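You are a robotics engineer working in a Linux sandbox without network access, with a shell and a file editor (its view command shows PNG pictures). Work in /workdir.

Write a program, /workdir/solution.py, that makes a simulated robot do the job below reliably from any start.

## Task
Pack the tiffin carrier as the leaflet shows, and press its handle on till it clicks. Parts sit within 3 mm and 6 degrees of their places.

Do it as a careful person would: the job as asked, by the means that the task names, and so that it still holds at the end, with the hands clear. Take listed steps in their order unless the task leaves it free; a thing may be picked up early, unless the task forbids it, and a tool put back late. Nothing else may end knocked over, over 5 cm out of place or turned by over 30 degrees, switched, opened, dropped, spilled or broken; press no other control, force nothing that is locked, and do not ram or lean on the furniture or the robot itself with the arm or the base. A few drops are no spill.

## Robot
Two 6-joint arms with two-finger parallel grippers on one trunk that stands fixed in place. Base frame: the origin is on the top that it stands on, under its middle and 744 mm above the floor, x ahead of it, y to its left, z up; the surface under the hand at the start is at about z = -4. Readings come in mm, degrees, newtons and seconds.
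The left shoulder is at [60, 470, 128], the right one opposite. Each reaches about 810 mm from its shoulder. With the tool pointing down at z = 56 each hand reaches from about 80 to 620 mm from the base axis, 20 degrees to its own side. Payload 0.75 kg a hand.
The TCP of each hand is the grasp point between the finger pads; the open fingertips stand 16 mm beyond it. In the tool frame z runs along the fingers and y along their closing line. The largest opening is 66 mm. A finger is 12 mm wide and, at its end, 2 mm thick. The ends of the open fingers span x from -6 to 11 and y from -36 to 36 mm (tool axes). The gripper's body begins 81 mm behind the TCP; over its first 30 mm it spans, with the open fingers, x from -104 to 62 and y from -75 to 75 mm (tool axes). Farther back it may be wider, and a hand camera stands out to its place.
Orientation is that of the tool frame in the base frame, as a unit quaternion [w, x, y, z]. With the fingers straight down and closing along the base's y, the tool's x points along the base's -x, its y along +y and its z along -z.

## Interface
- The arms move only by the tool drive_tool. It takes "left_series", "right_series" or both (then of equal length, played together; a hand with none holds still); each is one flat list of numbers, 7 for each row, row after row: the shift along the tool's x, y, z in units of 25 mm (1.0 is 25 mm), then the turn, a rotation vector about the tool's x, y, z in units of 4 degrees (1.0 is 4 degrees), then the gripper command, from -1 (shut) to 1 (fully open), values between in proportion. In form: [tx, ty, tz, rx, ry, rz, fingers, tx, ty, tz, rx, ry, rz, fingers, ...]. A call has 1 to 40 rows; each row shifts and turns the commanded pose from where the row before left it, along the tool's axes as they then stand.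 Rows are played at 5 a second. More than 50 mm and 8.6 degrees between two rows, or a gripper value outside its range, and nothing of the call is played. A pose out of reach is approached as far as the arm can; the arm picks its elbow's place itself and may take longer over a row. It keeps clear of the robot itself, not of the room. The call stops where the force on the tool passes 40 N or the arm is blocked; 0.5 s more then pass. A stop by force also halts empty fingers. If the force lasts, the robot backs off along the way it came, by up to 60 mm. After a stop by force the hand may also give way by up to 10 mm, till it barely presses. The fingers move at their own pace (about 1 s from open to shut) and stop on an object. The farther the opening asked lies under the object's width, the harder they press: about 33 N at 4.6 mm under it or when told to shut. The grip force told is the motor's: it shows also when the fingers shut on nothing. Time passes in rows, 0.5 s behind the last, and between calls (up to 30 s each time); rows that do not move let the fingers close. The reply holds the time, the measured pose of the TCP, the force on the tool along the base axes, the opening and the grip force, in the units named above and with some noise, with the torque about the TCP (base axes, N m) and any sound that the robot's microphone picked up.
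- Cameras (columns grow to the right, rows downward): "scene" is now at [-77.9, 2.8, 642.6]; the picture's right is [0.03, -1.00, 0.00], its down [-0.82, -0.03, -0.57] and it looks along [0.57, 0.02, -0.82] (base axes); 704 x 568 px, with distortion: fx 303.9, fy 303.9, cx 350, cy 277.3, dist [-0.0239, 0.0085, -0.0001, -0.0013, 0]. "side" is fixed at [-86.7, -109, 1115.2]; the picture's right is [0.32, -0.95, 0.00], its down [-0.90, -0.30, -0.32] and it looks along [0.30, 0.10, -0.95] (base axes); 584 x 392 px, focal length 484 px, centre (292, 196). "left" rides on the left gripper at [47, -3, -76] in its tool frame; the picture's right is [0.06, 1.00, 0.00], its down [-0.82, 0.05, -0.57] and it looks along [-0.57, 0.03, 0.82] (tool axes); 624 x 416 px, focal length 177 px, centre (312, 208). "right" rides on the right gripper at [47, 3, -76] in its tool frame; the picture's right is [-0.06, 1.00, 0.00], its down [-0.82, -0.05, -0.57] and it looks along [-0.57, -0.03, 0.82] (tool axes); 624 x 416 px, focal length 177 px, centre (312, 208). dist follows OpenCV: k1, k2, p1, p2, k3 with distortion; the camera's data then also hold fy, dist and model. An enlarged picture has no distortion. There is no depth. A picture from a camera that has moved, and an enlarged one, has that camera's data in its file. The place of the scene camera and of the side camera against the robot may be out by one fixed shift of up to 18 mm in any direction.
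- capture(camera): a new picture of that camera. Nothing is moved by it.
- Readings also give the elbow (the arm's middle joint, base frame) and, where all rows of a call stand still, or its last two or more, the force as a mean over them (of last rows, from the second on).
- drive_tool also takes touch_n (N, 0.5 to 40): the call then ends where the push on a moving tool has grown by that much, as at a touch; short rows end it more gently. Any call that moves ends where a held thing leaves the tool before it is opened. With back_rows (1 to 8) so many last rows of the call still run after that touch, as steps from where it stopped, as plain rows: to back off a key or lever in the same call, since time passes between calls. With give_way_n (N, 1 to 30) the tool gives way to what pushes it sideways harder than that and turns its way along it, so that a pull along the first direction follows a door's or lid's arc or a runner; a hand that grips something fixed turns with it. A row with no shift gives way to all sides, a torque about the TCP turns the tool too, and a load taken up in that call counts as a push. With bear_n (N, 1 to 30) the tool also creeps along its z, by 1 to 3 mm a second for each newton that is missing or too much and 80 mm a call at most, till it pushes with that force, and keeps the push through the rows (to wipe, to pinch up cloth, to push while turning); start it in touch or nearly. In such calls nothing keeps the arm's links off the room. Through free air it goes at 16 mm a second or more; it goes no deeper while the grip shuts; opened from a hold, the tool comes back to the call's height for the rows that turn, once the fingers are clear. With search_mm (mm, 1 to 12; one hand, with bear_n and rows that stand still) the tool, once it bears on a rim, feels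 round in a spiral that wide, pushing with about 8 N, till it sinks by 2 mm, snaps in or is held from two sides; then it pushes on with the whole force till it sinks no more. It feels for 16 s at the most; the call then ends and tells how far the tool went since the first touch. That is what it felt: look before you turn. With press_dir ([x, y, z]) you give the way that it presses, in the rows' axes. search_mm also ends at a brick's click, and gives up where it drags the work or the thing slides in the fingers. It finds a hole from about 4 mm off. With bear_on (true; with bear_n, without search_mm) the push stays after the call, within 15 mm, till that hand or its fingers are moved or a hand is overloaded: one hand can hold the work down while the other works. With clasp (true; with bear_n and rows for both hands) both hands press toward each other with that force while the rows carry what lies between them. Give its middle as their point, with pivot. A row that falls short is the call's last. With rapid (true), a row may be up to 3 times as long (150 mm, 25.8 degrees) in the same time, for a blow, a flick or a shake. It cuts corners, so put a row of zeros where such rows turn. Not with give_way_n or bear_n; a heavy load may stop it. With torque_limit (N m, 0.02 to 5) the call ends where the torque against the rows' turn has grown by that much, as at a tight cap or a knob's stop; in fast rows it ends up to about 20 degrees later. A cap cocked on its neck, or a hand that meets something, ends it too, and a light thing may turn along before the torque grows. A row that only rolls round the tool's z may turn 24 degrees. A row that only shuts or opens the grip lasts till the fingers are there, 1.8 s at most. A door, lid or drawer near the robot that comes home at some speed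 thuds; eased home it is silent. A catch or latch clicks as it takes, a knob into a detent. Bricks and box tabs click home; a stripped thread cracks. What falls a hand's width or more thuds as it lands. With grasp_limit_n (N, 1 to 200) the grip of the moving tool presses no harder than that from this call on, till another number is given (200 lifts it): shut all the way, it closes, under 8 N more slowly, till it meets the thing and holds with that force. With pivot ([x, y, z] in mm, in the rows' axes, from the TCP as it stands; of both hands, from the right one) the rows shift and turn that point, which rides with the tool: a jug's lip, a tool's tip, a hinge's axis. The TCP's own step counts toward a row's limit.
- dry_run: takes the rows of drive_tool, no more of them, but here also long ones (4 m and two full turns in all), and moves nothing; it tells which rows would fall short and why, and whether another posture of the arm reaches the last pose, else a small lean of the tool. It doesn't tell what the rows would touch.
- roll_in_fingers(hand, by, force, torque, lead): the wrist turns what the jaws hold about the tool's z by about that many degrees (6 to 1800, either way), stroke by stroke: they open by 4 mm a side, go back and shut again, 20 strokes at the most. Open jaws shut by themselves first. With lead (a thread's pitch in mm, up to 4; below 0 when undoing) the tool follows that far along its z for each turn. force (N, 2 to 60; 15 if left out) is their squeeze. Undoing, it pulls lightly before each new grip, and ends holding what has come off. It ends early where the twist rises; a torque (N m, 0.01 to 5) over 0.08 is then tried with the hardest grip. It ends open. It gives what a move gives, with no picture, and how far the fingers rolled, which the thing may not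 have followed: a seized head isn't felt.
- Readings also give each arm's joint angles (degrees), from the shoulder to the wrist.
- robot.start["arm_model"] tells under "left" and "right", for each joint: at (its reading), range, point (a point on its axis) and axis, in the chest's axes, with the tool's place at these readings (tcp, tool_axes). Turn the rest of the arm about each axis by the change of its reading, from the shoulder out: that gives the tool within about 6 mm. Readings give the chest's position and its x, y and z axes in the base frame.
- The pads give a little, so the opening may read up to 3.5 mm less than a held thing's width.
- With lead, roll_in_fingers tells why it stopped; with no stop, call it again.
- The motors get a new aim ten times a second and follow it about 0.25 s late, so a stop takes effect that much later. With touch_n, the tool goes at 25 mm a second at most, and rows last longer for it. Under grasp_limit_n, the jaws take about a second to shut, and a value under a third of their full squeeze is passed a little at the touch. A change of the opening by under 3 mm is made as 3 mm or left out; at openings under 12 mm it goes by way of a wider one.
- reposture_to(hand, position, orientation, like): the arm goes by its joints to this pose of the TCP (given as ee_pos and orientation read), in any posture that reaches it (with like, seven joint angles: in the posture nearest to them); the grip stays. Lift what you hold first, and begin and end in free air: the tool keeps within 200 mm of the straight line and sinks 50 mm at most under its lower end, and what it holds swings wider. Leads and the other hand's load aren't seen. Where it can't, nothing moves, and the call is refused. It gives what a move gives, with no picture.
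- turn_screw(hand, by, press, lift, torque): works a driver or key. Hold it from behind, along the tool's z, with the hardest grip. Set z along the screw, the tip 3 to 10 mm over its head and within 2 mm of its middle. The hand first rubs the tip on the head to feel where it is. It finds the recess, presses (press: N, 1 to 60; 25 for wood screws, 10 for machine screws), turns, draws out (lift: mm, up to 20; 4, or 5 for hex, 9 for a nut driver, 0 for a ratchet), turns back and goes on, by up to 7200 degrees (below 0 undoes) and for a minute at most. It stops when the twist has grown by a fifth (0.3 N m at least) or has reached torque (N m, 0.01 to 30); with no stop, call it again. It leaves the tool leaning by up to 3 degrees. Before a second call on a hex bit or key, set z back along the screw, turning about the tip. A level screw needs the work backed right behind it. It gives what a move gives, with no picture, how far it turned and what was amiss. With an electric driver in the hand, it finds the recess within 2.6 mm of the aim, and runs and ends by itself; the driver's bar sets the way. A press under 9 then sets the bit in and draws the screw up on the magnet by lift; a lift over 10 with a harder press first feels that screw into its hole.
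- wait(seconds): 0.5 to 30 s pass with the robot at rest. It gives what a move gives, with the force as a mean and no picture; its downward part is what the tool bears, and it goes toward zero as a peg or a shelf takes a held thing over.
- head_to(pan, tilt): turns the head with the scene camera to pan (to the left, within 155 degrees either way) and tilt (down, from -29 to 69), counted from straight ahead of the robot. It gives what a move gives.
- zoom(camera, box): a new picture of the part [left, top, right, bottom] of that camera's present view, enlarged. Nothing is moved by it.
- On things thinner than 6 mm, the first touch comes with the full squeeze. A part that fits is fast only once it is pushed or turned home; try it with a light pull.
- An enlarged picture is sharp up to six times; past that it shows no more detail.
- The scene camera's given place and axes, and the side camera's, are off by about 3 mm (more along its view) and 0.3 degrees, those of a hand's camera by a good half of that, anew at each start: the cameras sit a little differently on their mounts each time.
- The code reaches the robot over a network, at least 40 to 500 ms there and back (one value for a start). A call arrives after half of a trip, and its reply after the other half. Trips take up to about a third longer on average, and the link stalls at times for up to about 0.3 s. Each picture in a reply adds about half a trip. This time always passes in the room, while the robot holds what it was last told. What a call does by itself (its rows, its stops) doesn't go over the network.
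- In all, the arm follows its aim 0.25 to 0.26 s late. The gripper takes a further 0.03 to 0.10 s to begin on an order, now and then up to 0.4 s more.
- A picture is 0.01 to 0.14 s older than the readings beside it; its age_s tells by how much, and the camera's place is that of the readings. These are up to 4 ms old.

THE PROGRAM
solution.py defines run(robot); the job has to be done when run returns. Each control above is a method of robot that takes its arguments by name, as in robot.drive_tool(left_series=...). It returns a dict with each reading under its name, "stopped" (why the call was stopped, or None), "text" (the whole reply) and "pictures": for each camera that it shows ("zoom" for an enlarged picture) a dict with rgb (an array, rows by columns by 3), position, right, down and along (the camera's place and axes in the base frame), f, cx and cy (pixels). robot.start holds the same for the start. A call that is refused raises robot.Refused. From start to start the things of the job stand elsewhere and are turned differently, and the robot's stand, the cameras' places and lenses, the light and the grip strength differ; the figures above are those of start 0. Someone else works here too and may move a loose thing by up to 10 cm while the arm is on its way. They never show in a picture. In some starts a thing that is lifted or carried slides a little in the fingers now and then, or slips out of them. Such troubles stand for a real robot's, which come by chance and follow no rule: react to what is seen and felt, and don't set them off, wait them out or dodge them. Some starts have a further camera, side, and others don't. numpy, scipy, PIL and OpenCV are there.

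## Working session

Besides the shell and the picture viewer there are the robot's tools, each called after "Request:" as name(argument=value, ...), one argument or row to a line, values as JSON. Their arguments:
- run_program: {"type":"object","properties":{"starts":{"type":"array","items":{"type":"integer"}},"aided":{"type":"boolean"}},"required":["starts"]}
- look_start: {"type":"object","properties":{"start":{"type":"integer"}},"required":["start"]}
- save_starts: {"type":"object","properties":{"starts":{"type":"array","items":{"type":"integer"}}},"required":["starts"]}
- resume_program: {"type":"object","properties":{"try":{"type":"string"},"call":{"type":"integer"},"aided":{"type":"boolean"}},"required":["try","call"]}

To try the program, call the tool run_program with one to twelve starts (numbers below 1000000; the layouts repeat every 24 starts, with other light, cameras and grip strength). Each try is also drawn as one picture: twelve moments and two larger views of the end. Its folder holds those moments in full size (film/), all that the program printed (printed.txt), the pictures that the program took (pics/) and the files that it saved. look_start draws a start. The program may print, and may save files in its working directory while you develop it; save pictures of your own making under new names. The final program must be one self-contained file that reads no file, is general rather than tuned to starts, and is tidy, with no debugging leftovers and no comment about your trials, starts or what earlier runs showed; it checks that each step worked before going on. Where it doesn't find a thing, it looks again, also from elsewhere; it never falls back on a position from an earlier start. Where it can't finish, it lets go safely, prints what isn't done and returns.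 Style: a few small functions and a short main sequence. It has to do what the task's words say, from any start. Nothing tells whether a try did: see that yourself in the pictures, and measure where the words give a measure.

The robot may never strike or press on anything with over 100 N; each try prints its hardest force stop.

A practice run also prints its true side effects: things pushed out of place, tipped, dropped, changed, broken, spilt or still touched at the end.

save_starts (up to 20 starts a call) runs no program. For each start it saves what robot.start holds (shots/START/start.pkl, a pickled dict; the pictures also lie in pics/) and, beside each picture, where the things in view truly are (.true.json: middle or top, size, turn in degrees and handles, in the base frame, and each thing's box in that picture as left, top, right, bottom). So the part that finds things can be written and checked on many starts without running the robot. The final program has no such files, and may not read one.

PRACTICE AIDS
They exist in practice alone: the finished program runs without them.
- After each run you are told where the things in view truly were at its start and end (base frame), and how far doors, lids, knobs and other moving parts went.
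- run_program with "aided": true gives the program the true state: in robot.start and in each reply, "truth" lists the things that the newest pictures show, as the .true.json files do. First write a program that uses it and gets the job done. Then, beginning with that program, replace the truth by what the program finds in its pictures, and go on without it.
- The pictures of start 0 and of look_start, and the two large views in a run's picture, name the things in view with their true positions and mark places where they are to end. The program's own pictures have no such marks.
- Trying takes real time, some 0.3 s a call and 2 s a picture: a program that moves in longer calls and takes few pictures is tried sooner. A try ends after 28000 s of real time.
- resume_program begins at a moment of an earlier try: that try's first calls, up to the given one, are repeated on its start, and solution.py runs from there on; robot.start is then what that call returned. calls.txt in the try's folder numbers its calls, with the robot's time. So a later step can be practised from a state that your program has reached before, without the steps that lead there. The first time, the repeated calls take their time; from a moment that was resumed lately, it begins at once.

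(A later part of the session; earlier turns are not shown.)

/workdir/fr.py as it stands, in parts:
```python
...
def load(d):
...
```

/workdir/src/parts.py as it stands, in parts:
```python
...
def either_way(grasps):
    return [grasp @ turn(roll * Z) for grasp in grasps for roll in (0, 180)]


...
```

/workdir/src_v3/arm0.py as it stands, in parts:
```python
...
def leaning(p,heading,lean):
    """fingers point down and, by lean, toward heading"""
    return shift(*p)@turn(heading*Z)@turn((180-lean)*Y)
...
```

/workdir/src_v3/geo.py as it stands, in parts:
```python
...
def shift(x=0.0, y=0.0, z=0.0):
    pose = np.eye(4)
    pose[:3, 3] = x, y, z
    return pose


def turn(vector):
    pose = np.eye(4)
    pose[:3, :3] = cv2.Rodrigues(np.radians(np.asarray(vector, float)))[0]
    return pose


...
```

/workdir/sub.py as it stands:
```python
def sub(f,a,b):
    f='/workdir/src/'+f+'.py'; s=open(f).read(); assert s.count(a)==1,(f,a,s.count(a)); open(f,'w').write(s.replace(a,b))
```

```bash
cd /workdir && cat src/vis.py src/det.py
```

```text
from geo import *


# ---------------------------------------------------------------- shapes: their edges and what they hide

def circle(radius, z, count):
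    """Points round the z axis, and the tangents there."""
    angle = (np.arange(count) + 0.5) * 2 * np.pi / count
    out = np.stack([np.cos(angle), np.sin(angle), 0 * angle], 1)
    return radius * out + z * Z, np.cross(Z, out)


def segment(a, b, count):
    part = (np.arange(count)[:, None] + 0.7) / (count + 0.4)
    return a + part * (b - a), np.tile(unit(b - a), (count, 1))


def edge(points, tangents, aside=0.0, shade=0.0):
    """Rows of point, tangent, mm to one side in the picture, and the side that is lighter (0: either)."""
    return np.c_[points, tangents, np.full(len(points), aside), np.full(len(points), shade)]


class Hull:
    """A convex solid with these corners, and edge points pitch apart. It hides all within halo of it."""

    mute = False

    def __init__(self, corners, pitch=3.0, halo=-0.1):
        hull, found = ConvexHull(np.array(corners, float)), []
        self.planes, self.pose, self.halo = np.unique(hull.equations.round(6), axis=0), np.eye(4), halo
        for i, neighbours in enumerate(hull.neighbors):
            for j in neighbours[neighbours > i]:
                if hull.equations[i, :3] @ hull.equations[j, :3] < 0.85:
                    a, b = hull.points[np.intersect1d(hull.simplices[i], hull.simplices[j])]
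                    found.append(edge(*segment(a, b, round(norm(b - a) / pitch))))
        self.creases = np.vstack(found)
        self.points = np.vstack([hull.points, self.creases[::3, :3]])

    def edges(self, eye):
        return self.creases

    def span(self, points, rays):
        """From where to where each ray runs inside the shape."""
        rate = self.planes[:, :3] @ rays.T
        meets = -(self.planes[:, :3] @ points.T + self.planes[:, 3:] - self.halo) / rate
        return np.where(rate < 0, meets, -np.inf).max(0), np.where(rate > 0, meets, np.inf).min(0)

    def distance(self, points):
        return (self.planes[:, :3] @ points.T + self.planes[:, 3:]).max(0)


def block(x, y, z, *more):
    return Hull(list(product(x, y, z)), *more)


class Drum:
    """A cylinder about z, open at its top; rims tells which of its two ends show as edges."""

    mute = False

    def __init__(self, radius, z, pose=np.eye(4), rims=(0, 1), count=60):
        self.radius, self.z, self.pose, self.count = radius, z, pose, count
        self.rims = [edge(*circle(radius, z[k], count)) for k in rims]
        self.points = np.vstack([circle(radius, height, count // 2)[0] for height in np.arange(z[1], z[0], -20)])

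    def edges(self, eye):
        spread = np.degrees(np.arccos(min(1, self.radius / norm(eye[:2]))))
        feet = [apply(turn((bearing(eye) + side * spread) * Z), self.radius * X) for side in SIDES]
        count = int(np.ptp(self.z) / 2.5) if np.ptp(self.z) > 12 else 0
        return np.vstack(self.rims + [edge(*segment(foot + self.z[0] * Z, foot + self.z[1] * Z, count)) for foot in feet])

    def face(self, eye):
        """Some points on the side that is turned to the eye."""
        return np.array([apply(turn((bearing(eye) + angle) * Z), [self.radius, 0, np.interp(part, (0, 1), self.z)])
                         for angle in (-30, 0, 30) for part in (0.3, 0.7)])

    def span(self, points, rays):
        flat = np.sum(rays[:, :2] ** 2, 1)
        middle = -np.sum(points[:, :2] * rays[:, :2], 1) / flat
        half = np.sqrt(np.maximum(0, middle**2 - (norm(points[:, :2]) ** 2 - (self.radius - 0.1) ** 2) / flat))
        ends = np.sort([(z - points[:, 2]) / rays[:, 2] for z in (self.z[0] + 0.1, self.z[1] - 0.1)], 0)
        enter, leave = np.maximum(middle - half, ends[0]), np.minimum(middle + half, ends[1])
        return enter, np.where((enter < 0) & (leave == ends[1]) & (rays[:, 2] > 0), 0, leave)

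    def distance(self, points):
        x, y, z = points.T
        return np.maximum(np.hypot(x, y) - self.radius, np.maximum(self.z[0] - z, z - self.z[1]))


class Bead(Drum):
    """The dark rim of a pot: a ring of this half width and half height, with its top at z = 0."""

    def __init__(self, radius, width, height):
        super().__init__(radius - width, (-46, -height), count=20)
        self.middle, self.half = circle(radius, -height, 90), (width, height)

    def edges(self, eye):
        points, tangents = self.middle
        up = abs(unit(np.cross(tangents, eye - points))[:, 2])
        aside = np.linalg.norm(np.c_[np.sqrt(1 - up**2), up] * self.half, 1.5, axis=1)
        return np.vstack([edge(points, tangents, side * aside, side) for side in SIDES])


def moved(shape, pose, mute=False):
    """A copy of a shape at another pose; a mute one hides things but shows no edges."""
    shape = copy(shape)
    shape.pose, shape.mute = pose @ shape.pose, mute
    return shape


def cloud(bodies):
    """Points all over the bodies; a body is a pair of shapes and pose."""
    return np.vstack([apply(pose @ shape.pose, shape.points) for shapes, pose in bodies for shape in shapes])


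def hidden(points, eye, bodies):
    """Which of the points the bodies hide from the eye."""
    covered = np.zeros(len(points), bool)
    for shapes, pose in bodies:
        for shape in shapes:
            back = inv(pose @ shape.pose)
            local = apply(back, points)
            enter, leave = shape.span(local, apply(back, eye) - local + 1e-9)
            covered |= (np.maximum(enter, 0) < leave) & (leave < 1)
    return covered


def edges_seen(shapes, pose, eye, others=()):
    """The edges of a body that show from the eye, in the body's axes."""
    rows = []
    for shape in shapes:
        if not shape.mute:
            found = shape.edges(apply(inv(pose @ shape.pose), eye))
            rows.append(np.c_[apply(shape.pose, found[:, :3]), found[:, 3:6] @ shape.pose[:3, :3].T, found[:, 6:]])
    rows = np.vstack(rows)
    return rows[~hidden(apply(pose, rows[:, :3]), eye, [(shapes, pose), *others])]


# ---------------------------------------------------------------- pictures, and fitting shapes to them

def camera_pose(picture):
    pose = shift(*picture["position"])
    pose[:3, :3] = Rotation.from_matrix(np.column_stack([picture[k] for k in ("right", "down", "along")])).as_matrix()
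    return pose


class View:
    """A picture with its camera; mend carries the camera's reported place to its true one."""
    count = -1  # dev

    def __init__(self, picture, mend=np.eye(4)):
        self.pose, self.f = mend @ camera_pose(picture), picture["f"]
        self.eye, self.centre = self.pose[:3, 3], np.array([picture["cx"], picture["cy"]]) - 0.5
        self.rgb = cv2.GaussianBlur(np.asarray(picture["rgb"], np.float32), (0, 0), 0.7)
        self.size = np.array(self.rgb.shape[1::-1])
        self.index = View.count  # dev

    def resized(self, factor):
        small = copy(self)
        small.rgb = cv2.resize(self.rgb, None, fx=factor, fy=factor, interpolation=cv2.INTER_AREA)
        small.f, small.centre, small.size = self.f * factor, (self.centre + 0.5) * factor - 0.5, np.array(small.rgb.shape[1::-1])
        return small

    def scale(self, points):
        """Pixels to a millimetre at these points."""
        return self.f / np.maximum(1, (points - self.eye) @ self.pose[:3, 2])

    def pixels(self, points):
        return self.centre + (points - self.eye) @ self.pose[:3, :2] * self.scale(points)[..., None]

    def shows(self, points, margin=3):
        pixels = self.pixels(points)
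        return np.all((pixels > margin) & (pixels < self.size - 1 - margin), -1)

    def sample(self, pixels, image):
        return cv2.remap(image, np.float32(pixels), None, cv2.INTER_LINEAR, borderMode=cv2.BORDER_REPLICATE)


class Outline:
    """The edges of a body that one view should show, and the picture's edges within reach (mm) of each."""

    def __init__(self, view, shapes, pose, others, reach):
        rows = edges_seen(shapes, pose, view.eye, others)
        rows = rows[view.shows(apply(pose, rows[:, :3]))]
        points = apply(pose, rows[:, :3])
        self.view, self.local, self.scale, self.origin = view, rows[:, :3], view.scale(points), view.pixels(points)
        along = (view.pixels(points + 0.1 * rows[:, 3:6] @ pose[:3, :3].T) - self.origin) / 0.1
        self.normal, self.aside = unit(along)[:, ::-1] * [1, -1], rows[:, 6] * self.scale
        self.length = np.minimum(1, norm(along) / self.scale)
        if len(rows):
            self.scan(unit(along), rows[:, 7], int(reach * np.median(self.scale)) + 4)

    def scan(self, along, shade, reach):
        steps = np.arange(-reach - 2, reach + 3)
        across = self.origin[:, None] + (self.aside[:, None] + steps)[..., None] * self.normal[:, None]
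        strips = np.array([self.view.sample(across + k * along[:, None], self.view.rgb) for k in (-3, -1.5, 0, 1.5, 3)])
        profile = strips.mean(0)
        slope = (profile[:, 2:] - profile[:, :-2]) / 2
        size = norm(slope) * (shade[:, None] * slope.sum(2) >= 0)
        before, here, after = size[:, :-2], size[:, 1:-1], size[:, 2:]
        clean = np.maximum(0, here - norm(strips[4] - strips[0])[:, 2:-2] / 4)
        faint = 2 + 0.015 * norm(profile[:, 2:-2])
        self.weight = (here > before) * (here >= after) * clean**2 / (clean**2 + faint**2)
        self.offset = steps[2:-2] + np.clip((after - before) / (4 * here - 2 * before - 2 * after + 1e-6), -1, 1)

    def moved(self, pose):
        return np.sum((self.view.pixels(apply(pose, self.local)) - self.origin) * self.normal, 1)

    def pull(self, pose, blur):
        """For each edge point, the pixels to the picture's edge nearby, and how surely there is one."""
        gap = self.offset - self.moved(pose)[:, None]
        weight = self.weight * np.exp(-0.5 * (gap / np.maximum(0.9, blur * self.scale)[:, None]) ** 2)
        total = weight.sum(1)
        return (weight * gap).sum(1) / (total + 1e-9), np.minimum(1, total)


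def outlines(views, shapes, pose, others, reach):
    return [o for o in (Outline(view, shapes, pose, others, reach) for view in views) if len(o.local)]


class Fit:
    """A body's pose, fitted to the views from a guess that is good to about slack (three mm, three degrees).

    Edges are looked for within about reach (mm); support is the share of them that the pictures show.
    """

    def __init__(self, shapes, guess, views, slack, others=(), reach=4.0):
        twist, stiffness = np.zeros(6), np.diag(1 / np.square(slack, dtype=float))
        for blur in np.geomspace(reach / 2, 0.25, max(2, round(2 * np.log(2 * reach)))):
            self.outlines = outlines(views, shapes, guess @ nudge(twist), others, 3 * blur)
            probes = [guess @ nudge(twist + step) for step in 0.01 * np.eye(6)]
            slopes = [np.stack([o.moved(probe) for probe in probes], 1) / 0.01 for o in self.outlines]
            for _ in range(4):
                matrix, vector = stiffness.copy(), -stiffness @ twist
                for outline, slope in zip(self.outlines, slopes):
                    gap, outline.sure = outline.pull(guess @ nudge(twist), blur)
                    weighted = slope.T * outline.sure * outline.length / (3 + (2 * blur * outline.scale) ** 2)
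                    matrix, vector = matrix + weighted @ slope, vector + weighted @ gap
                twist += np.linalg.solve(matrix, vector)
        self.pose = guess @ nudge(twist)
        self.args = shapes, guess, views, slack, others, reach  # dev
        self.support = sum(o.sure @ o.length for o in self.outlines) / (sum(o.length.sum() for o in self.outlines) + 10)
from parts import *


# ---------------------------------------------------------------- finding things in pictures

@lru_cache(2)
def edge_maps(view):
    """For each of twelve directions, how much more clearly than its surroundings each pixel has an edge that way."""
    dy, dx = np.gradient(np.log(view.rgb + 20), axis=(0, 1))
    field = ndimage.gaussian_filter(((dx + 1j * dy) ** 2).sum(2), 0.8)
    strength, angle, maps = abs(field) / (abs(field) + 0.004), np.angle(field), []
    for k in range(12):
        clear = cv2.dilate(strength * np.exp(-5 - 5 * np.cos(angle - k * np.pi / 6)), np.ones((3, 3)))
        maps.append(np.pad((cv2.GaussianBlur(clear, (0, 0), 1) - cv2.blur(clear, (31, 31)))[1:-1, 1:-1], 1))
    return np.float32(maps)


def paint_map(view, hue, spread, saturation, brightness):
    h, s, v = cv2.split(cv2.cvtColor(view.rgb, cv2.COLOR_RGB2HSV))
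    match = np.exp(-0.5 * (wrap(h - hue) / spread) ** 2) * np.minimum(1, s / saturation) ** 2 / (1 + (v / brightness) ** 6)
    return cv2.dilate(match, np.ones((3, 3)))


def painted_points(thing, pose, eye):
    place = pose @ thing.paint[0].pose
    return apply(place, thing.paint[0].face(apply(inv(place), eye)))


def painted(thing, pose, view):
    """How well, from 0 to 1, the picture has the thing's colour where the thing would be."""
    return view.sample(view.pixels(painted_points(thing, pose, view.eye))[None], paint_map(view, *thing.paint[1:])).mean()


def sweep(view, thing, poses, span, others=()):
    """Where the picture looks like the thing: pairs of score and pose, from the poses shifted on the level by up to span.

    Given the other bodies, it goes by all that they leave in view of the thing; else by its plain shapes and its paint.
    """
    paint = paint_map(view, *thing.paint[1:]) if thing.paint and not others else None
    steps = np.array(list(product(range(-span, span, 4), range(-span, span, 4), [0])))
    found = []

    def cells(points):
        x, y, z = np.float32(apply(inv(view.pose), points)).T[..., None] + np.float32(steps @ view.pose[:3, :3]).T[:, None]
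        return [np.clip(w / np.maximum(z, 1) * view.f + view.centre[i] + 0.5, 0, view.size[i] - 1).astype(int) for w, i in ((y, 1), (x, 0))]

    for pose in poses:
        rows = edges_seen(thing.shapes if others else thing.plain + thing.contents, pose, view.eye, others)
        rows = rows[:: len(rows) // 70 + 1]
        points = apply(pose, rows[:, :3])
        along = view.pixels(points + rows[:, 3:6] @ pose[:3, :3].T) - view.pixels(points)
        score = edge_maps(view)[(np.rint(bearing(along.T) / 15).astype(int)[:, None] % 12, *cells(points))].sum(0) / (len(rows) + 1)
        if paint is not None:
            score *= paint[tuple(cells(painted_points(thing, pose, view.eye)))].mean(0)
        peaks = ndimage.maximum_filter(score.reshape(span // 2, -1), 9).ravel()
        found += [(score[i], shift(*steps[i]) @ pose) for i in np.flatnonzero((score == peaks) & (score > 0.13))]
    return found


def best_places(found, count, apart=0):
    best = []
    for _, pose in sorted(found, key=lambda item: -item[0]):
        if len(best) < count and all(norm((pose - other)[:3, 3]) >= apart for other in best):
            best.append(pose)
    return best


def best_fit(fits):
    return max(fits, key=lambda fit: fit.support)


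def recognise(thing, guesses, views, others, turned):
    """The best fit from rough guesses, which may be turned wrongly about the thing's axis by up to so many degrees."""
    slack, plain = (15, 15, 15, thing.tilts, thing.tilts, 5), thing.plain + thing.contents
    fit = best_fit(Fit(plain, guess, views, slack, others, 7) for guess in guesses)
    if not thing.details:
        return fit

    def promise(pose):
        return sum((o.pull(pose, 0.7)[1] - 0.35) @ o.length for o in outlines(views, thing.details, pose, [(plain, pose), *others], 2))

    guesses = sorted((fit.pose @ turn(angle * Z) for angle in range(-turned, turned + 1, 2)), key=promise)
    return best_fit(Fit(thing.shapes, guess, views, slack, others, 2.5) for guess in guesses[-3:])


def acquire(thing, guess, view, others):
    """Rough guesses at the pose of a thing that is within some centimetres and degrees of guess."""
    small = view.resized(min(1, 0.6 / view.scale(guess[:3, 3])))
    leans = np.linspace(-5, 5, 5) if thing.wobble[0] > 1 else [0]
    poses = [shift(z=z) @ guess @ turn((x, y, 0)) for x, y, z in product(leans, leans, range(-24, 25, 12))]
    return [guess] + best_places(sweep(small, thing, poses, 48, others), 8)


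class Camera:
    def __init__(self, robot, name, arm=None):
        self.robot, self.name, self.arm = robot, name, arm
        self.note(robot.start)

    def note(self, reply):
        self.whole = View(reply["pictures"][self.name], inv(self.arm.reading) if self.arm else np.eye(4))

    def zoom(self, box):
        reply = self.robot.zoom(camera=self.name, box=np.ravel(box).astype(int).tolist())
        TRUTH.update({t['name']: t for t in reply.get('truth', [])})  # dev
        View.count += 1  # dev
        return View(reply["pictures"]["zoom"], self.arm.pose @ inv(self.arm.reading) if self.arm else np.eye(4))

    def look(self, points, margin=20):
        """An enlarged picture of these points, with a margin (mm) round them."""
        points, size = apply(inv(self.arm.pose), points) if self.arm else points, self.whole.size
        pixels, margin = self.whole.pixels(points), margin * np.median(self.whole.scale(points))
        corners = np.clip([pixels.min(0) - margin, pixels.max(0) + margin], 0, size)
        half = size / 2 * max(1 / 6, *(corners[1] - corners[0]) / size)
        middle = np.clip(corners.mean(0), half, size - half)
        return self.zoom([middle - half, middle + half])

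    def overview(self):
        return [self.zoom(self.whole.size * box) for box in ([(0, 0.21), (0.58, 0.79)], [(0.42, 0.21), (1, 0.79)])]


TRUTH = {}  # dev
```

```bash
cd /workdir && cat src/devlog.py build.py x5.py t3.py ih4.py M.sh L.sh sub.py
```

```text
NAMES = {'frame': 'tiffin frame', 'leaflet': 'tiffin leaflet', 'yellow pot': 'yellow tiffin pot', 'green pot': 'green tiffin pot', 'blue pot': 'blue tiffin pot', 'pink pot': 'pink tiffin pot', 'sauce cup': 'chilli sauce cup', 'lid': 'tiffin lid', 'handle': 'carrying handle'}
COUNT = [0]; SHAPES = {}
def show(tag, thing, fit, *more):
    import os
    COUNT[0] += 1
    t = TRUTH.get(NAMES[thing.name]); tr = []
    if t:
        c = apply(fit.pose, [0, 0, -28.5 if 'pot' in thing.name else t['size'][2] / 2])
        tr = ['| true', np.array(t['centre']), t['yaw'], t['tilt'], 'err', (c - t['centre']).round(1), round(wrap(bearing(fit.pose[:2, 0]) - t['yaw'], 180), 1)]
    log(f'#{COUNT[0]}', tag, thing.name, 'sup', float(fit.support), [(len(o.sure), round(float(o.sure.mean()), 2)) for o in fit.outlines], *more, *tr)
    import pickle
    ser = lambda shapes: [(type(s).__name__, s.__dict__) for s in shapes]
    sh, guess, views, slack, others, reach = fit.args
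    def key(shapes):
        k = tuple(id(s) for s in shapes)
        if k not in SHAPES: SHAPES[k] = len(SHAPES), shapes; pickle.dump(('shapes', SHAPES[k][0], ser(shapes)), f)
        return SHAPES[k][0]
    with open('fits.pkl', 'ab') as f:
        pickle.dump(('fit', dict(n=COUNT[0], tag=tag.strip(), name=thing.name, shapes=key(sh), guess=guess, pose=fit.pose, slack=slack, reach=reach, support=fit.support, truth=t,
            others=[(key(s), p) for s, p in others], views=[{k: v for k, v in w.__dict__.items() if k != 'rgb'} for w in views])), f)
    ims = []
    for o in fit.outlines:
        v = o.view; px = v.pixels(apply(fit.pose, o.local)) + o.aside[:, None] * o.normal
        im = np.ascontiguousarray(np.clip(v.rgb, 0, 255).astype(np.uint8))
        for p, s in zip(px, o.sure):
            cv2.circle(im, (int(p[0] * 16), int(p[1] * 16)), 16, (0, 255, 0) if s > 0.4 else (255, 0, 0), -1, cv2.LINE_AA, 4)
        if v.pose[2, 1] > 0: im = im[::-1, ::-1]
        ims.append(cv2.resize(im, (im.shape[1] * 480 // im.shape[0], 480), interpolation=cv2.INTER_AREA))
    if ims:
        im = np.ascontiguousarray(np.hstack(ims)[..., ::-1])
        cv2.putText(im, f'{COUNT[0]} {tag} {thing.name} {fit.support:.2f}', (5, 24), 0, 0.8, (255, 0, 255), 2)
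        cv2.imwrite(f'ov_{COUNT[0]:03d}.jpg', im)


class Counting:
    def __init__(self, robot): self.r, self.n = robot, 0
    def __getstate__(self): return {'n': self.n}
    def __setstate__(self, s): self.__dict__.update(s)
    def __getattr__(self, k):
        if k.startswith('__') or k == 'r': raise AttributeError(k)
        v = getattr(self.r, k)
        if k in ('start', 'Refused'): return v
        def call(**a):
            self.n += 1
            return v(**a)
        return call


def checkpoint(cell):
    import pickle
    things = [cell.frame, cell.leaflet, *cell.parts]
    state = dict(arms=[{k: getattr(a, k) for k in 'offsets shift skew sightings lead fingers'.split()} for a in cell.arms],
                 poses=[t.pose for t in things], loose=[t.name for t in cell.loose],
                 cams=[{k: v for k, v in c.whole.__dict__.items() if k != 'rgb'} for c in [cell.scene] + [a.camera for a in cell.arms]])
    pickle.dump(state, open(f'state{cell.robot.n}.pkl', 'wb')); log('CHECKPOINT', cell.robot.n)


def restore(robot, path):
    import pickle
    S = pickle.load(open(path, 'rb')); robot = Counting(robot); note = Camera.note; Camera.note = lambda s, r: None
    cell = Cell(robot); Camera.note = note
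    for a, s in zip(cell.arms, S['arms']): a.__dict__.update(s); a.read(robot.start)
    for t, p in zip([cell.frame, cell.leaflet, *cell.parts], S['poses']): t.pose = p
    for c, s in zip([cell.scene] + [a.camera for a in cell.arms], S['cams']): c.whole = View.__new__(View); c.whole.__dict__.update(s)
    for p in cell.parts:
        if p.name not in S['loose']: p.pose = p.base.pose @ shift(z=p.seat); cell.stow(p)
    return cell


def record(arm, aims, commands, before):
    import pickle
    w = lambda r: np.r_[r[arm.side + '_ft_force'], r[arm.side + '_ft_torque']]
    with open('drives.pkl', 'ab') as f:
        pickle.dump(dict(side=arm.side, aims=aims - arm.offsets, commands=np.array(commands) - arm.offsets, end=arm.angles - arm.offsets, w0=w(before), w1=w(arm.reply), load=arm.load and arm.load.name, strain=arm.strain, n=COUNT[0]), f)
import re,sys
final='--final' in sys.argv
out=''
for m in 'geo vis parts det arm plan job'.split():
    s=open(f'/workdir/src/{m}.py').read()
    s=re.sub(r'^from (geo|vis|parts|det|arm|plan) import \*\n','',s,flags=re.M)
    if final: s=re.sub(r'^.*# dev\n','',s,flags=re.M)
    out+=s.strip('\n')+'\n\n\n'
if not final:
    out+=open('/workdir/src/devlog.py').read()
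    for a in sys.argv[1:]: out+='\n\n'+open(a).read()
open('/workdir/solution.py','w').write(re.sub(r'\n{4,}','\n\n\n',out).rstrip('\n')+'\n')
def run(robot):
    cell = Cell(Counting(robot)); get_ready(cell); arm = cell.arms[0]; part = cell.parts[1]
    combos = [(48,-1,1.5),(54,-1,1.5)]+list(product([48],(1,3,5),(0.5,3)))+list(product([54],(2,4,6),(0.5,3,5.5)))+list(product([60],(4,6,8),(1,4)))
    cell.survey(part); home = part.pose
    for lean, z, behind in combos:
        try:
            cell.survey(part)
            tool = shift(*part.pose[:3, 3]) @ turn(-135 * Z) @ leaning((53.5, -behind, z), 90, lean); grasp = inv(part.pose) @ tool
            approach(cell, arm, part, grasp); part.home = shift(*(home - part.pose)[:2, 3]) @ part.pose
            arm.move(tool, 8, within=0.8); e = (arm.pose - tool)[2, 3]
            arm.load, arm.hold = part, inv(arm.pose) @ part.pose
            arm.grip(0); o = arm.opening; lift(arm); up = arm.pose
            arm.move(shift(-40, 40, 20) @ up, 30, tries=1); arm.move(up, 30, tries=1); check_hold(arm)
            fit = recognise(part, [part.pose], [arm.camera.look(cloud([part.body]), 20)], cell.bodies(part), 20); show('held', part, fit)
            c = rotvec(fit.pose @ inv(part.pose)); h = unit(arm.pose[:3, 2] * [1, 1, 0])
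            log('EXP', lean, z, behind, 'dz %.1f open %.1f>%.1f pitch %.1f roll %.1f yaw %.1f sup %.2f' % (e, o, arm.opening, -c @ np.cross(Z, h), c @ h, c[2], fit.support), TRUTH['green tiffin pot']['tilt'])
            arm.hold = inv(arm.pose) @ fit.pose
            arm.move(part.home @ inv(arm.hold), 10, tries=2); part.pose = part.home; let_go(arm)
        except Trouble as t: log('EXP', lean, z, behind, t)
        back_off(cell)
from dev import *
import job, plan, arm as armmod
from job import *
import time,types
armmod.log=plan.log=job.log=lambda *a:None
NAMES={'leaflet':'tiffin leaflet','yellow pot':'yellow tiffin pot','green pot':'green tiffin pot','blue pot':'blue tiffin pot','pink pot':'pink tiffin pot','sauce cup':'chilli sauce cup','lid':'tiffin lid','handle':'carrying handle'}
def setup(s):
    d=pickle.load(open(f'shots/{s}/start.pkl','rb')); T={}
    for c in d['pictures']:
      for t in json.load(open(f'shots/{s}/pics/000_{c}.true.json'))['things']: T[t['name']]=t
    cell=Cell(types.SimpleNamespace(start=d))
    for a in cell.arms: a.angles=a.joints(leaning((330,470*a.sign,300),0,0))
    t=T['tiffin frame']; z0=t['foot_top_z'][0]; cell.frame.pose=shift(*t['centre'][:2],z0)@turn(t['yaw']*Z)
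    for p in cell.parts:
        t=T.get(NAMES[p.name])
        if t: p.pose=shift(*t['centre'])@turn(t['yaw']*Z)@(turn(t['tilt']*X) if t['tilt']>45 else np.eye(4))@shift(z=28.5 if 'pot' in p.name else -t['size'][2]/2)
    t=T.get('tiffin leaflet')
    if t: cell.leaflet.pose=shift(*t['centre'])@turn(wrap(t['yaw']+90,180)*Z)@turn(27*Y)@shift(z=-143.5)
    return cell,T
if __name__=='__main__':
  for s in [int(a) for a in sys.argv[1:]]:
    cell,T=setup(s); out=[]
    for p in cell.parts:
        if p.pose is None: out.append(p.name[:4]+' ??'); cell.loose.remove(p); continue
        t0=time.time()
        arms=sorted(cell.arms,key=lambda arm:-arm.sign*p.pose[1,3])
        r,g,sp=choose_grasp(cell.planner(arms[0],p),p); r2=''
        if r>0.9: r2='/%.2f'%choose_grasp(cell.planner(arms[1],p),p)[0]
        out.append('%s %.2f%s L%s %.0fs'%(p.name[:4],r,r2,'-' if g is None else round(180-tilt(g)),time.time()-t0))
        p.pose=p.base.pose@shift(z=p.seat); cell.stow(p)
    print(s,' | '.join(out),flush=True)
import re,sys,glob,collections
from fr import *
A=Arm.__new__(Arm); A.shoulder=np.zeros(3)
br=lambda l:[np.array(x.split(),float) for x in re.findall(r'\[([-\d. e+]*)\]',l)]
S=collections.defaultdict(list)
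for f in sorted(sum((glob.glob(f'runs/{a}*/log.txt') for a in sys.argv[1:]),[])):
    for seg in open(f).read().split('===== ')[1:]:
        m=re.match(r'(\w+) pot (\w+) \S+ lean (\S+) \[(.*)\] up (\w+)',seg)
        if not m or 'inhand' not in seg or '  hold' not in seg: continue
        L=seg.split('  inhand')[0].split('\n'); tr=[l for l in L if l.startswith('travel '+m[2])]; T=A.links(br(tr[-1])[-1])[1]; h0=unit(A.links(br(tr[0])[-1])[1][:3,2]*[1,1,0])
        c=br(seg.split('  inhand')[1].split('\n')[0])[2]; h=unit(T[:3,2]*[1,1,0]); y=np.cross(Z,h); g=np.array(m[4].split(),float); s=-np.sign(g[0]*g[1])
        H=[float(l.split()[1]) for l in L if l.startswith('  hold')]; e=br(seg.split('  hold')[0].split('\n')[-2])[0]
        S[float(m[3]),m[5]].append((e[2],e@h0,s*e@np.cross(Z,h0),H[0],H[-1],-c@y,s*c@h,s*c[2],s))
for k in sorted(S):
    v=np.array(S[k]); print(k,len(v),'mean',v.mean(0).round(1),'sd',v.std(0).round(1))
    if len(v)>15:
        M=np.c_[np.ones(len(v)),v[:,:3]]
        for nm,b in (('open',v[:,3]),('pitch',v[:,5]),('yaw',v[:,7]),('p+y',v[:,5]+v[:,7])):
            c=np.linalg.lstsq(M,b,rcond=None)[0]; print('   ',nm,'const,z,fwd,side',c,(M@c-b).std().round(2))
#!/bin/bash
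# M.sh RUN from to : very compact
/workdir/L.sh "$@" | grep -v "^ *mend\|^ *hold\|^ *wide" | sed 's/| true//; s/ \(left\|right\) / /; s/\([0-9]\.[0-9]\)[0-9]\([] ,]\)/\1\2/g' | sed 's/^\( move [^]]*\] [^]]*\]\) [^]]*\]/\1/' | cut -c1-170
#!/bin/bash
# L.sh RUN [from-pattern]: compact log
f=$(ls -d /workdir/runs/$1*|head -1)/log.txt
sed -n "/${2:-.}/,/${3:-NEVER}/p" $f | sed 's/  */ /g; s/\[ /[/g; s/ \]/]/g; s/\. / /g; s/\.\]/]/g' | cut -c1-220
def sub(f,a,b):
    f='/workdir/src/'+f+'.py'; s=open(f).read(); assert s.count(a)==1,(f,a,s.count(a)); open(f,'w').write(s.replace(a,b))
```

```bash
cd /workdir && export OMP_NUM_THREADS=1 && cp -r src src_v4 && python3 ih4.py 016 017 018 019 020 021 && grep EXP runs/022_start*/log.txt | sed 's/.*start//' | cut -c1-110
```

```text
(36.0, 'False') 11 mean [-0.3 -0.1 -0.   3.5  3.3  0.4 -0.7 -3.5 -0.1] sd [1.  0.6 0.4 0.7 0.7 0.9 0.9 3.5 1. ]
(36.0, 'True') 41 mean [-0.1  0.   0.2  4.   3.9  0.3  0.9  0.1 -0.2] sd [0.8 0.6 0.5 0.3 0.3 1.  1.1 2.  1. ]
    open const,z,fwd,side [ 4.01  0.15 -0.   -0.12] 0.29
    pitch const,z,fwd,side [ 0.31  0.01  0.6  -0.05] 0.93
    yaw const,z,fwd,side [ 0.15 -0.23 -1.4  -0.09] 1.88
    p+y const,z,fwd,side [ 0.45 -0.22 -0.8  -0.14] 2.08
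(42.0, 'False') 2 mean [ 0.9  0.  -0.2  3.9  3.6  1.3 -1.5 -2.5 -1. ] sd [0.8 0.7 0.4 0.1 0.4 0.6 0.3 1.9 0. ]
(42.0, 'True') 14 mean [ 0.2 -0.2  0.3  4.3  4.2  0.4  0.8  0.4 -0.7] sd [0.9 0.5 0.6 0.4 0.4 0.8 1.4 3.  0.7]
(48.0, 'False') 6 mean [-0.3  0.2  0.   4.   3.4  3.1 -0.5 -2.8  0. ] sd [1.  0.5 0.7 1.  0.5 1.7 1.1 3.4 1. ]
(48.0, 'True') 54 mean [-0.3  0.   0.   4.8  4.3  1.8  0.9  1.6  0.3] sd [1.1 0.6 0.6 0.6 0.7 2.1 1.6 4.  0.9]
    open const,z,fwd,side [ 4.65 -0.31 -0.07  0.03] 0.54
    pitch const,z,fwd,side [ 1.71 -0.37  0.51 -0.47] 2.03
    yaw const,z,fwd,side [ 1.18 -1.39 -2.49  1.26] 3.27
    p+y const,z,fwd,side [ 2.89 -1.76 -1.98  0.78] 2.93
(54.0, 'False') 5 mean [ 0.9 -0.4 -0.5  4.6  3.8  3.   0.9 -7.   1. ] sd [0.6 0.5 0.3 0.5 0.  1.  0.7 0.2 0. ]
(54.0, 'True') 39 mean [-0.3 -0.  -0.   5.3  4.3  4.   1.6  1.   0.7] sd [0.7 0.5 0.6 0.8 1.1 2.7 1.7 4.4 0.7]
    open const,z,fwd,side [ 5.26 -0.25  0.41  0.41] 0.74
    pitch const,z,fwd,side [ 3.87 -0.51  0.83  0.97] 2.61
    yaw const,z,fwd,side [ 0.71 -0.93 -1.64 -0.71] 4.21
    p+y const,z,fwd,side [ 4.58 -1.44 -0.81  0.26] 3.4
1/log.txt:EXP 48 -1 1.5 dz 0.1 open 4.4>4.4 pitch 0.7 roll 1.7 yaw 16.0 sup 0.54 2
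1/log.txt:EXP 54 -1 1.5 dz 1.7 open 4.6>4.4 pitch -0.8 roll 0.5 yaw -14.0 sup 0.46 1
1/log.txt:EXP 54 -1 1.5 the left arm is held back
1/log.txt:EXP 48 1 0.5 dz -0.1 open 3.6>3.4 pitch -0.3 roll 0.8 yaw -19.0 sup 0.53 2
1/log.txt:EXP 48 1 3 dz 2.4 open 3.4>3.4 pitch 0.0 roll 2.4 yaw 8.9 sup 0.58 2
1/log.txt:EXP 48 3 0.5 dz 2.7 open 3.8>3.8 pitch -0.3 roll -0.3 yaw 8.0 sup 0.63 1
1/log.txt:EXP 48 3 3 dz -0.9 open 4.4>4.4 pitch -0.5 roll 1.0 yaw 20.8 sup 0.59 1
1/log.txt:EXP 48 5 0.5 dz -0.9 open 4.4>4.4 pitch -0.4 roll 0.3 yaw -1.7 sup 0.57 1
1/log.txt:EXP 48 5 3 dz -0.3 open 4.2>4.2 pitch -0.5 roll 0.3 yaw -1.1 sup 0.57 1
1/log.txt:EXP 54 2 0.5 dz -0.1 open 5.3>5.3 pitch -0.3 roll -0.4 yaw -18.8 sup 0.49 1
1/log.txt:EXP 54 2 3 the left arm has no clear way
1/log.txt:EXP 54 2 5.5 the left arm has no clear way
1/log.txt:EXP 54 4 0.5 the left arm has no clear way
1/log.txt:EXP 54 4 3 the left arm has no clear way
1/log.txt:EXP 54 4 5.5 the left arm has no clear way
1/log.txt:EXP 54 6 0.5 the left arm has no clear way
1/log.txt:EXP 54 6 3 the left arm has no clear way
1/log.txt:EXP 54 6 5.5 the left arm has no clear way
1/log.txt:EXP 60 4 1 the left arm has no clear way
1/log.txt:EXP 60 4 4 the left arm has no clear way
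1/log.txt:EXP 60 6 1 the left arm has no clear way
1/log.txt:EXP 60 6 4 the left arm has no clear way
1/log.txt:EXP 60 8 1 the left arm has no clear way
1/log.txt:EXP 60 8 4 the left arm has no clear way
53/log.txt:EXP 48 -1 1.5 the left arm is held back
53/log.txt:EXP 54 -1 1.5 the left arm has no clear way
53/log.txt:EXP 48 1 0.5 dz 0.0 open 4.3>4.3 pitch 0.5 roll -0.6 yaw 8.0 sup 0.68 2
53/log.txt:EXP 48 1 3 dz -1.2 open 5.0>5.0 pitch 1.2 roll -0.1 yaw -17.6 sup 0.64 1
53/log.txt:EXP 48 3 0.5 the left arm was stopped: stopped in row 5 (left hand): the held thing left the tool; 
53/log.txt:EXP 48 3 3 the left arm was stopped: stopped in row 11 (left hand): the held thing left the tool; t
53/log.txt:EXP 48 5 0.5 dz 0.4 open 3.4>3.6 pitch 1.6 roll -1.4 yaw 11.4 sup 0.68 3
53/log.txt:EXP 48 5 3 dz -0.2 open 3.1>3.1 pitch -0.2 roll -0.5 yaw -0.4 sup 0.64 2
53/log.txt:EXP 54 2 0.5 the green pot is not between the fingers
53/log.txt:EXP 54 2 3 the green pot is not to be seen
53/log.txt:EXP 54 2 5.5 the green pot is not to be seen
53/log.txt:EXP 54 4 0.5 the green pot is not to be seen
53/log.txt:EXP 54 4 3 the green pot is not to be seen
53/log.txt:EXP 54 4 5.5 the green pot is not to be seen
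53/log.txt:EXP 54 6 0.5 the green pot is not to be seen
53/log.txt:EXP 54 6 3 the green pot is not to be seen
53/log.txt:EXP 54 6 5.5 the green pot is not to be seen
53/log.txt:EXP 60 4 1 the green pot is not to be seen
53/log.txt:EXP 60 4 4 the green pot is not to be seen
53/log.txt:EXP 60 6 1 the green pot is not to be seen
53/log.txt:EXP 60 6 4 the green pot is not to be seen
53/log.txt:EXP 60 8 1 the green pot is not to be seen
53/log.txt:EXP 60 8 4 the green pot is not to be seen
66/log.txt:EXP 48 -1 1.5 dz -0.3 open 5.2>5.2 pitch 0.6 roll -0.5 yaw -21.1 sup 0.58 1
66/log.txt:EXP 54 -1 1.5 dz 0.2 open 6.0>5.6 pitch 1.9 roll -0.5 yaw 16.0 sup 0.64 2
66/log.txt:EXP 48 1 0.5 the left arm has no clear way
66/log.txt:EXP 48 1 3 the left arm has no clear way
66/log.txt:EXP 48 3 0.5 the left arm has no clear way
66/log.txt:EXP 48 3 3 the left arm has no clear way
66/log.txt:EXP 48 5 0.5 the left arm has no clear way
66/log.txt:EXP 48 5 3 the left arm has no clear way
66/log.txt:EXP 54 2 0.5 the left arm has no clear way
66/log.txt:EXP 54 2 3 the left arm has no clear way
66/log.txt:EXP 54 2 5.5 the left arm has no clear way
66/log.txt:EXP 54 4 0.5 the left arm has no clear way
66/log.txt:EXP 54 4 3 the left arm has no clear way
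66/log.txt:EXP 54 4 5.5 the left arm has no clear way
66/log.txt:EXP 54 6 0.5 the left arm has no clear way
66/log.txt:EXP 54 6 3 the left arm has no clear way
66/log.txt:EXP 54 6 5.5 the left arm has no clear way
66/log.txt:EXP 60 4 1 the left arm has no clear way
66/log.txt:EXP 60 4 4 the left arm has no clear way
66/log.txt:EXP 60 6 1 the left arm has no clear way
66/log.txt:EXP 60 6 4 the left arm has no clear way
66/log.txt:EXP 60 8 1 the left arm has no clear way
66/log.txt:EXP 60 8 4 the left arm has no clear way
```

```bash
cd /workdir && export OMP_NUM_THREADS=1 && (python3 t3.py 0 1 2 3 4 5 30 7 8 9 10 11 > /tmp/a.txt & python3 t3.py 12 13 14 15 16 17 18 19 20 22 23 > /tmp/b.txt; wait; cat /tmp/a.txt /tmp/b.txt)
```

```text
0 yell 0.73 L42 5s | gree 0.56 L48 2s | blue 0.35 L36 2s | sauc 0.35 L0 3s | pink 0.52 L36 3s | lid 0.28 L50 2s | hand 0.23 L33 2s
1 yell 0.41 L48 3s | gree 0.62 L48 3s | blue 0.51 L36 1s | sauc 0.40 L0 3s | pink 0.37 L36 2s | lid 0.34 L50 2s | hand 0.24 L33 2s
2 yell 0.59 L48 5s | gree 0.52 L48 2s | blue 0.38 L36 2s | sauc 0.36 L0 3s | pink 0.43 L42 2s | lid 0.33 L40 2s | hand 0.27 L47 2s
3 yell 0.49 L48 6s | gree 0.58 L54 1s | blue 0.34 L36 3s | sauc 0.34 L0 3s | pink 0.70 L48 2s | lid 0.27 L30 3s | hand 0.35 L47 2s
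4 yell 0.58 L36 3s | gree 0.60 L48 2s | blue 0.36 L36 3s | sauc 0.35 L0 3s | pink 0.39 L48 2s | lid 0.32 L20 3s | hand 0.70 L94 1s
5 yell 0.56 L42 3s | gree 0.60 L48 1s | blue 0.33 L36 3s | sauc 0.93/9.00 L20 2s | pink 0.39 L54 1s | lid 0.28 L30 3s | hand 0.30 L52 1s
30 yell 0.47 L36 3s | gree 0.52 L48 1s | blue 0.36 L36 2s | sauc 0.39 L0 2s | pink 0.44 L48 1s | lid 0.35 L20 3s | hand 0.31 L52 2s
7 yell 1.16/9.00 L48 6s | gree 0.48 L42 4s | blue 0.40 L48 1s | sauc 0.38 L0 3s | pink 0.34 L36 2s | lid 0.47 L50 2s | hand 0.28 L33 2s
8 yell 0.51 L48 2s | gree 0.47 L48 4s | blue 0.52 L48 1s | sauc 0.42 L0 2s | pink 0.31 L36 3s | lid 0.41 L50 2s | hand 0.22 L33 3s
9 yell 0.95/9.00 L42 5s | gree 0.53 L48 3s | blue 0.43 L36 2s | sauc 0.38 L0 2s | pink 0.51 L36 3s | lid 0.32 L50 2s | hand 0.22 L33 2s
10 yell 0.86 L42 2s | gree 0.47 L48 4s | blue 0.50 L48 2s | sauc 0.34 L0 2s | pink 0.46 L36 2s | lid 0.34 L50 1s | hand 0.29 L33 2s
11 yell 0.51 L36 3s | gree 0.81 L54 1s | blue 0.40 L36 3s | sauc 0.34 L0 3s | pink 0.92/9.00 L48 5s | lid 0.29 L30 3s | hand 0.31 L52 1s
12 yell 0.61 L42 5s | gree 0.62 L48 2s | blue 0.41 L36 2s | sauc 0.35 L0 3s | pink 0.41 L36 2s | lid 0.30 L40 3s | hand 0.32 L33 2s
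13 yell 0.39 L48 4s | gree 0.69 L54 1s | blue 0.46 L36 3s | sauc 0.35 L0 3s | pink 1.51/9.00 L48 6s | lid 0.38 L30 2s | hand 0.39 L52 1s
14 yell 0.47 L48 4s | gree 0.47 L42 2s | blue 0.36 L42 2s | sauc 0.36 L0 3s | pink 0.37 L36 2s | lid 0.37 L50 2s | hand 0.27 L47 2s
15 yell 0.46 L48 2s | gree 0.50 L48 4s | blue 0.54 L54 1s | sauc 0.35 L0 3s | pink 0.37 L36 3s | lid 0.58 L50 1s | hand 0.22 L33 2s
16 yell 0.43 L48 4s | gree 0.69 L48 2s | blue 0.45 L36 2s | sauc 0.35 L0 3s | pink 0.34 L42 2s | lid 0.27 L40 3s | hand 0.26 L45 2s
17 yell 0.51 L36 3s | gree 0.68 L48 1s | blue 0.36 L36 3s | sauc 0.36 L0 3s | pink 0.80 L54 2s | lid 0.27 L40 3s | hand 0.34 L47 1s
18 yell 0.37 L48 5s | gree 0.75 L54 1s | blue 0.39 L36 3s | sauc 0.34 L0 3s | pink 0.56 L54 2s | lid 0.34 L30 3s | hand 0.33 L52 1s
19 yell 0.51 L48 4s | gree 0.47 L48 3s | blue 0.40 L36 2s | sauc 0.34 L0 2s | pink 0.73 L36 5s | lid 0.31 L50 2s | hand 0.25 L33 2s
20 yell 0.43 L48 6s | gree 0.75 L42 1s | blue 0.35 L36 3s | sauc 0.34 L0 3s | pink 0.40 L48 1s | lid 0.30 L30 3s | hand 0.26 L47 2s
22 yell 0.38 L48 3s | gree 0.39 L48 2s | blue 0.51 L48 1s | sauc 0.35 L0 2s | pink 0.47 L42 2s | lid 0.43 L50 1s | hand 0.38 L85 1s
23 yell 0.49 L42 3s | gree 0.60 L48 2s | blue 0.37 L36 2s | sauc 0.38 L0 2s | pink 0.98/9.00 L48 6s | lid 0.28 L40 3s | hand 0.27 L47 2s
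```

```bash
cd /workdir && export OMP_NUM_THREADS=1 && cat mv.py | head -20 && python3 mv.py 2>&1 | tail -30; python3 - <<'E'
from sub import sub
sub('parts','''    grasps = [turn(side * angle * Z) @ leaning((53.5, side * behind, -1), -90 * side, lean) @ turn(roll * Z)
              for side, angle, lean in product(SIDES, (36, 42, 48, 52), (36, 42, 48, 54)) for roll, behind in ((0, 1.5), (180, 5))]
''','''    pinches = [turn(side * angle * Z) @ leaning((53.5, 3.5 * side, (lean - 48) / 5), -90 * side, lean)
               for side, angle, lean in product(SIDES, (36, 42, 48, 52), (36, 42, 48, 54))]
    grasps = [pinch @ shift(-2.5) for pinch in either_way(pinches)]
''')
sub('job',"min(66, arm.load.width + 12)","min(66, max(arm.opening, arm.load.width) + 12)")
E
```

```text
import glob,re,numpy as np,sys
for d in sorted(sum([glob.glob('runs/'+a+'*') for a in sys.argv[1:]],[])):
    last={}
    for l in open(d+'/log.txt'):
        if l.startswith('  hold'): last={k:v for k,v in last.items() if k!=cur}
        m=re.match(r'===== (.*?) (left|right)',l)
        if m: cur=m[1]
        m=re.match(r'#\d+ +(\S+) (.*?) sup.*true \[(.*?)\] (\S+) (\S+)',l)
        if m:
            p=np.array(m[3].split()+[m[4],m[5]],float)
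            if m[2] in last and m[1] in('sight','inspect','base') and np.linalg.norm((p-last[m[2]])[:2])>15: print(d[5:],cur,'|',m[1],m[2],last[m[2]][:2],p-last[m[2]],round(np.linalg.norm((p-last[m[2]])[:2])))
            last[m[2]]=p
```

```bash
cd /workdir && cat off.py; grep -h "track lid" runs/01[6-9]*/log.txt runs/02[01]*/log.txt | awk '{print $5}' | sort -n | head -20 | tr '\n' ' '; echo; for n in "track handle" "track sauce cup" "track [a-z]* pot" " base frame" " base pink pot" "sight lid" "sight handle" "sight sauce cup" "sight [a-z]* pot" "sight frame"; do echo "$n: $(grep -h "$n" runs/019*/log.txt runs/021*/log.txt | sed 's/.*sup \([0-9.]*\).*/\1/' | sort -n | head -14 | tr '\n' ' ')"; done
```

```text
from dev import *
import vis
from det import *
def fits(run, pred=lambda r:True):
    pics=sorted(glob.glob(f'{run}/pics/*zoom.png'),key=lambda f:int(os.path.basename(f).split('_')[0])); S={}; out=[]
    with open(f'{run}/fits.pkl','rb') as f:
        while True:
            try: r=pickle.load(f)
            except EOFError: break
            if r[0]=='shapes':
                S[r[1]]=[]
                for n,d in r[2]:
                    c=getattr(vis,n); o=c.__new__(c); o.__dict__.update(d); S[r[1]].append(o)
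            else:
                r=r[1]; r['run']=run; r['shapes']=S[r['shapes']]; r['others']=[(S[k],p) for k,p in r['others']]; r['files']=[pics[v['index']] for v in r['views']]
                if pred(r): out.append(r)
    return out
def views(r):
    V=[]
    for d,f in zip(r['views'],r['files']):
        v=View.__new__(View); v.__dict__.update(d); v.rgb=cv2.GaussianBlur(np.asarray(Image.open(f).convert('RGB'),np.float32),(0,0),0.7); V.append(v)
    return V
def err(r,pose=None):
    t=r['truth']; pose=r['pose'] if pose is None else pose
    return apply(pose,[0,0,-28.5 if 'pot' in r['name'] else t['size'][2]/2])-t['centre']
0.31 0.32 0.33 0.33 0.34 0.35 0.35 0.41 0.42 0.42 0.43 0.43 0.44 0.44 0.44 0.45 0.45 0.45 0.45 0.46 
track handle: 0.67 0.68 0.68 0.68 0.69 0.69 0.69 0.7 0.7 0.71 0.71 0.71 0.71 0.71 
track sauce cup: 0.31 0.45 0.47 0.49 0.5 0.52 0.52 0.53 0.54 0.54 0.55 0.56 0.56 0.56 
track [a-z]* pot: 0.46 0.5 0.5 0.5 0.51 0.52 0.52 0.53 0.54 0.54 0.54 0.55 0.55 0.55 
 base frame: 0.52 0.52 0.53 0.53 0.53 0.53 0.53 0.53 0.53 0.54 0.54 0.54 0.54 0.54 
 base pink pot: 0.34 0.51 0.52 0.52 0.52 0.52 0.52 0.53 0.53 0.54 0.54 0.55 0.55 0.55 
sight lid: 0.63 0.63 0.65 0.65 0.65 0.66 0.66 0.66 0.66 0.66 0.67 0.67 0.67 0.67 
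sight handle: 0.57 0.64 0.65 0.66 0.66 0.66 0.66 0.67 0.67 0.67 0.68 0.68 0.69 0.69 
sight sauce cup: 0.03 0.07 0.49 0.55 0.56 0.57 0.62 0.64 0.68 0.68 0.69 0.69 0.7 0.7 
sight [a-z]* pot: 0.17 0.51 0.53 0.55 0.55 0.56 0.56 0.57 0.57 0.58 0.58 0.59 0.59 0.59 
sight frame: 0.53 0.53 0.56 0.57 0.57 0.57 0.57 0.57 0.58 0.58 0.58 0.59 0.59 0.59 
```

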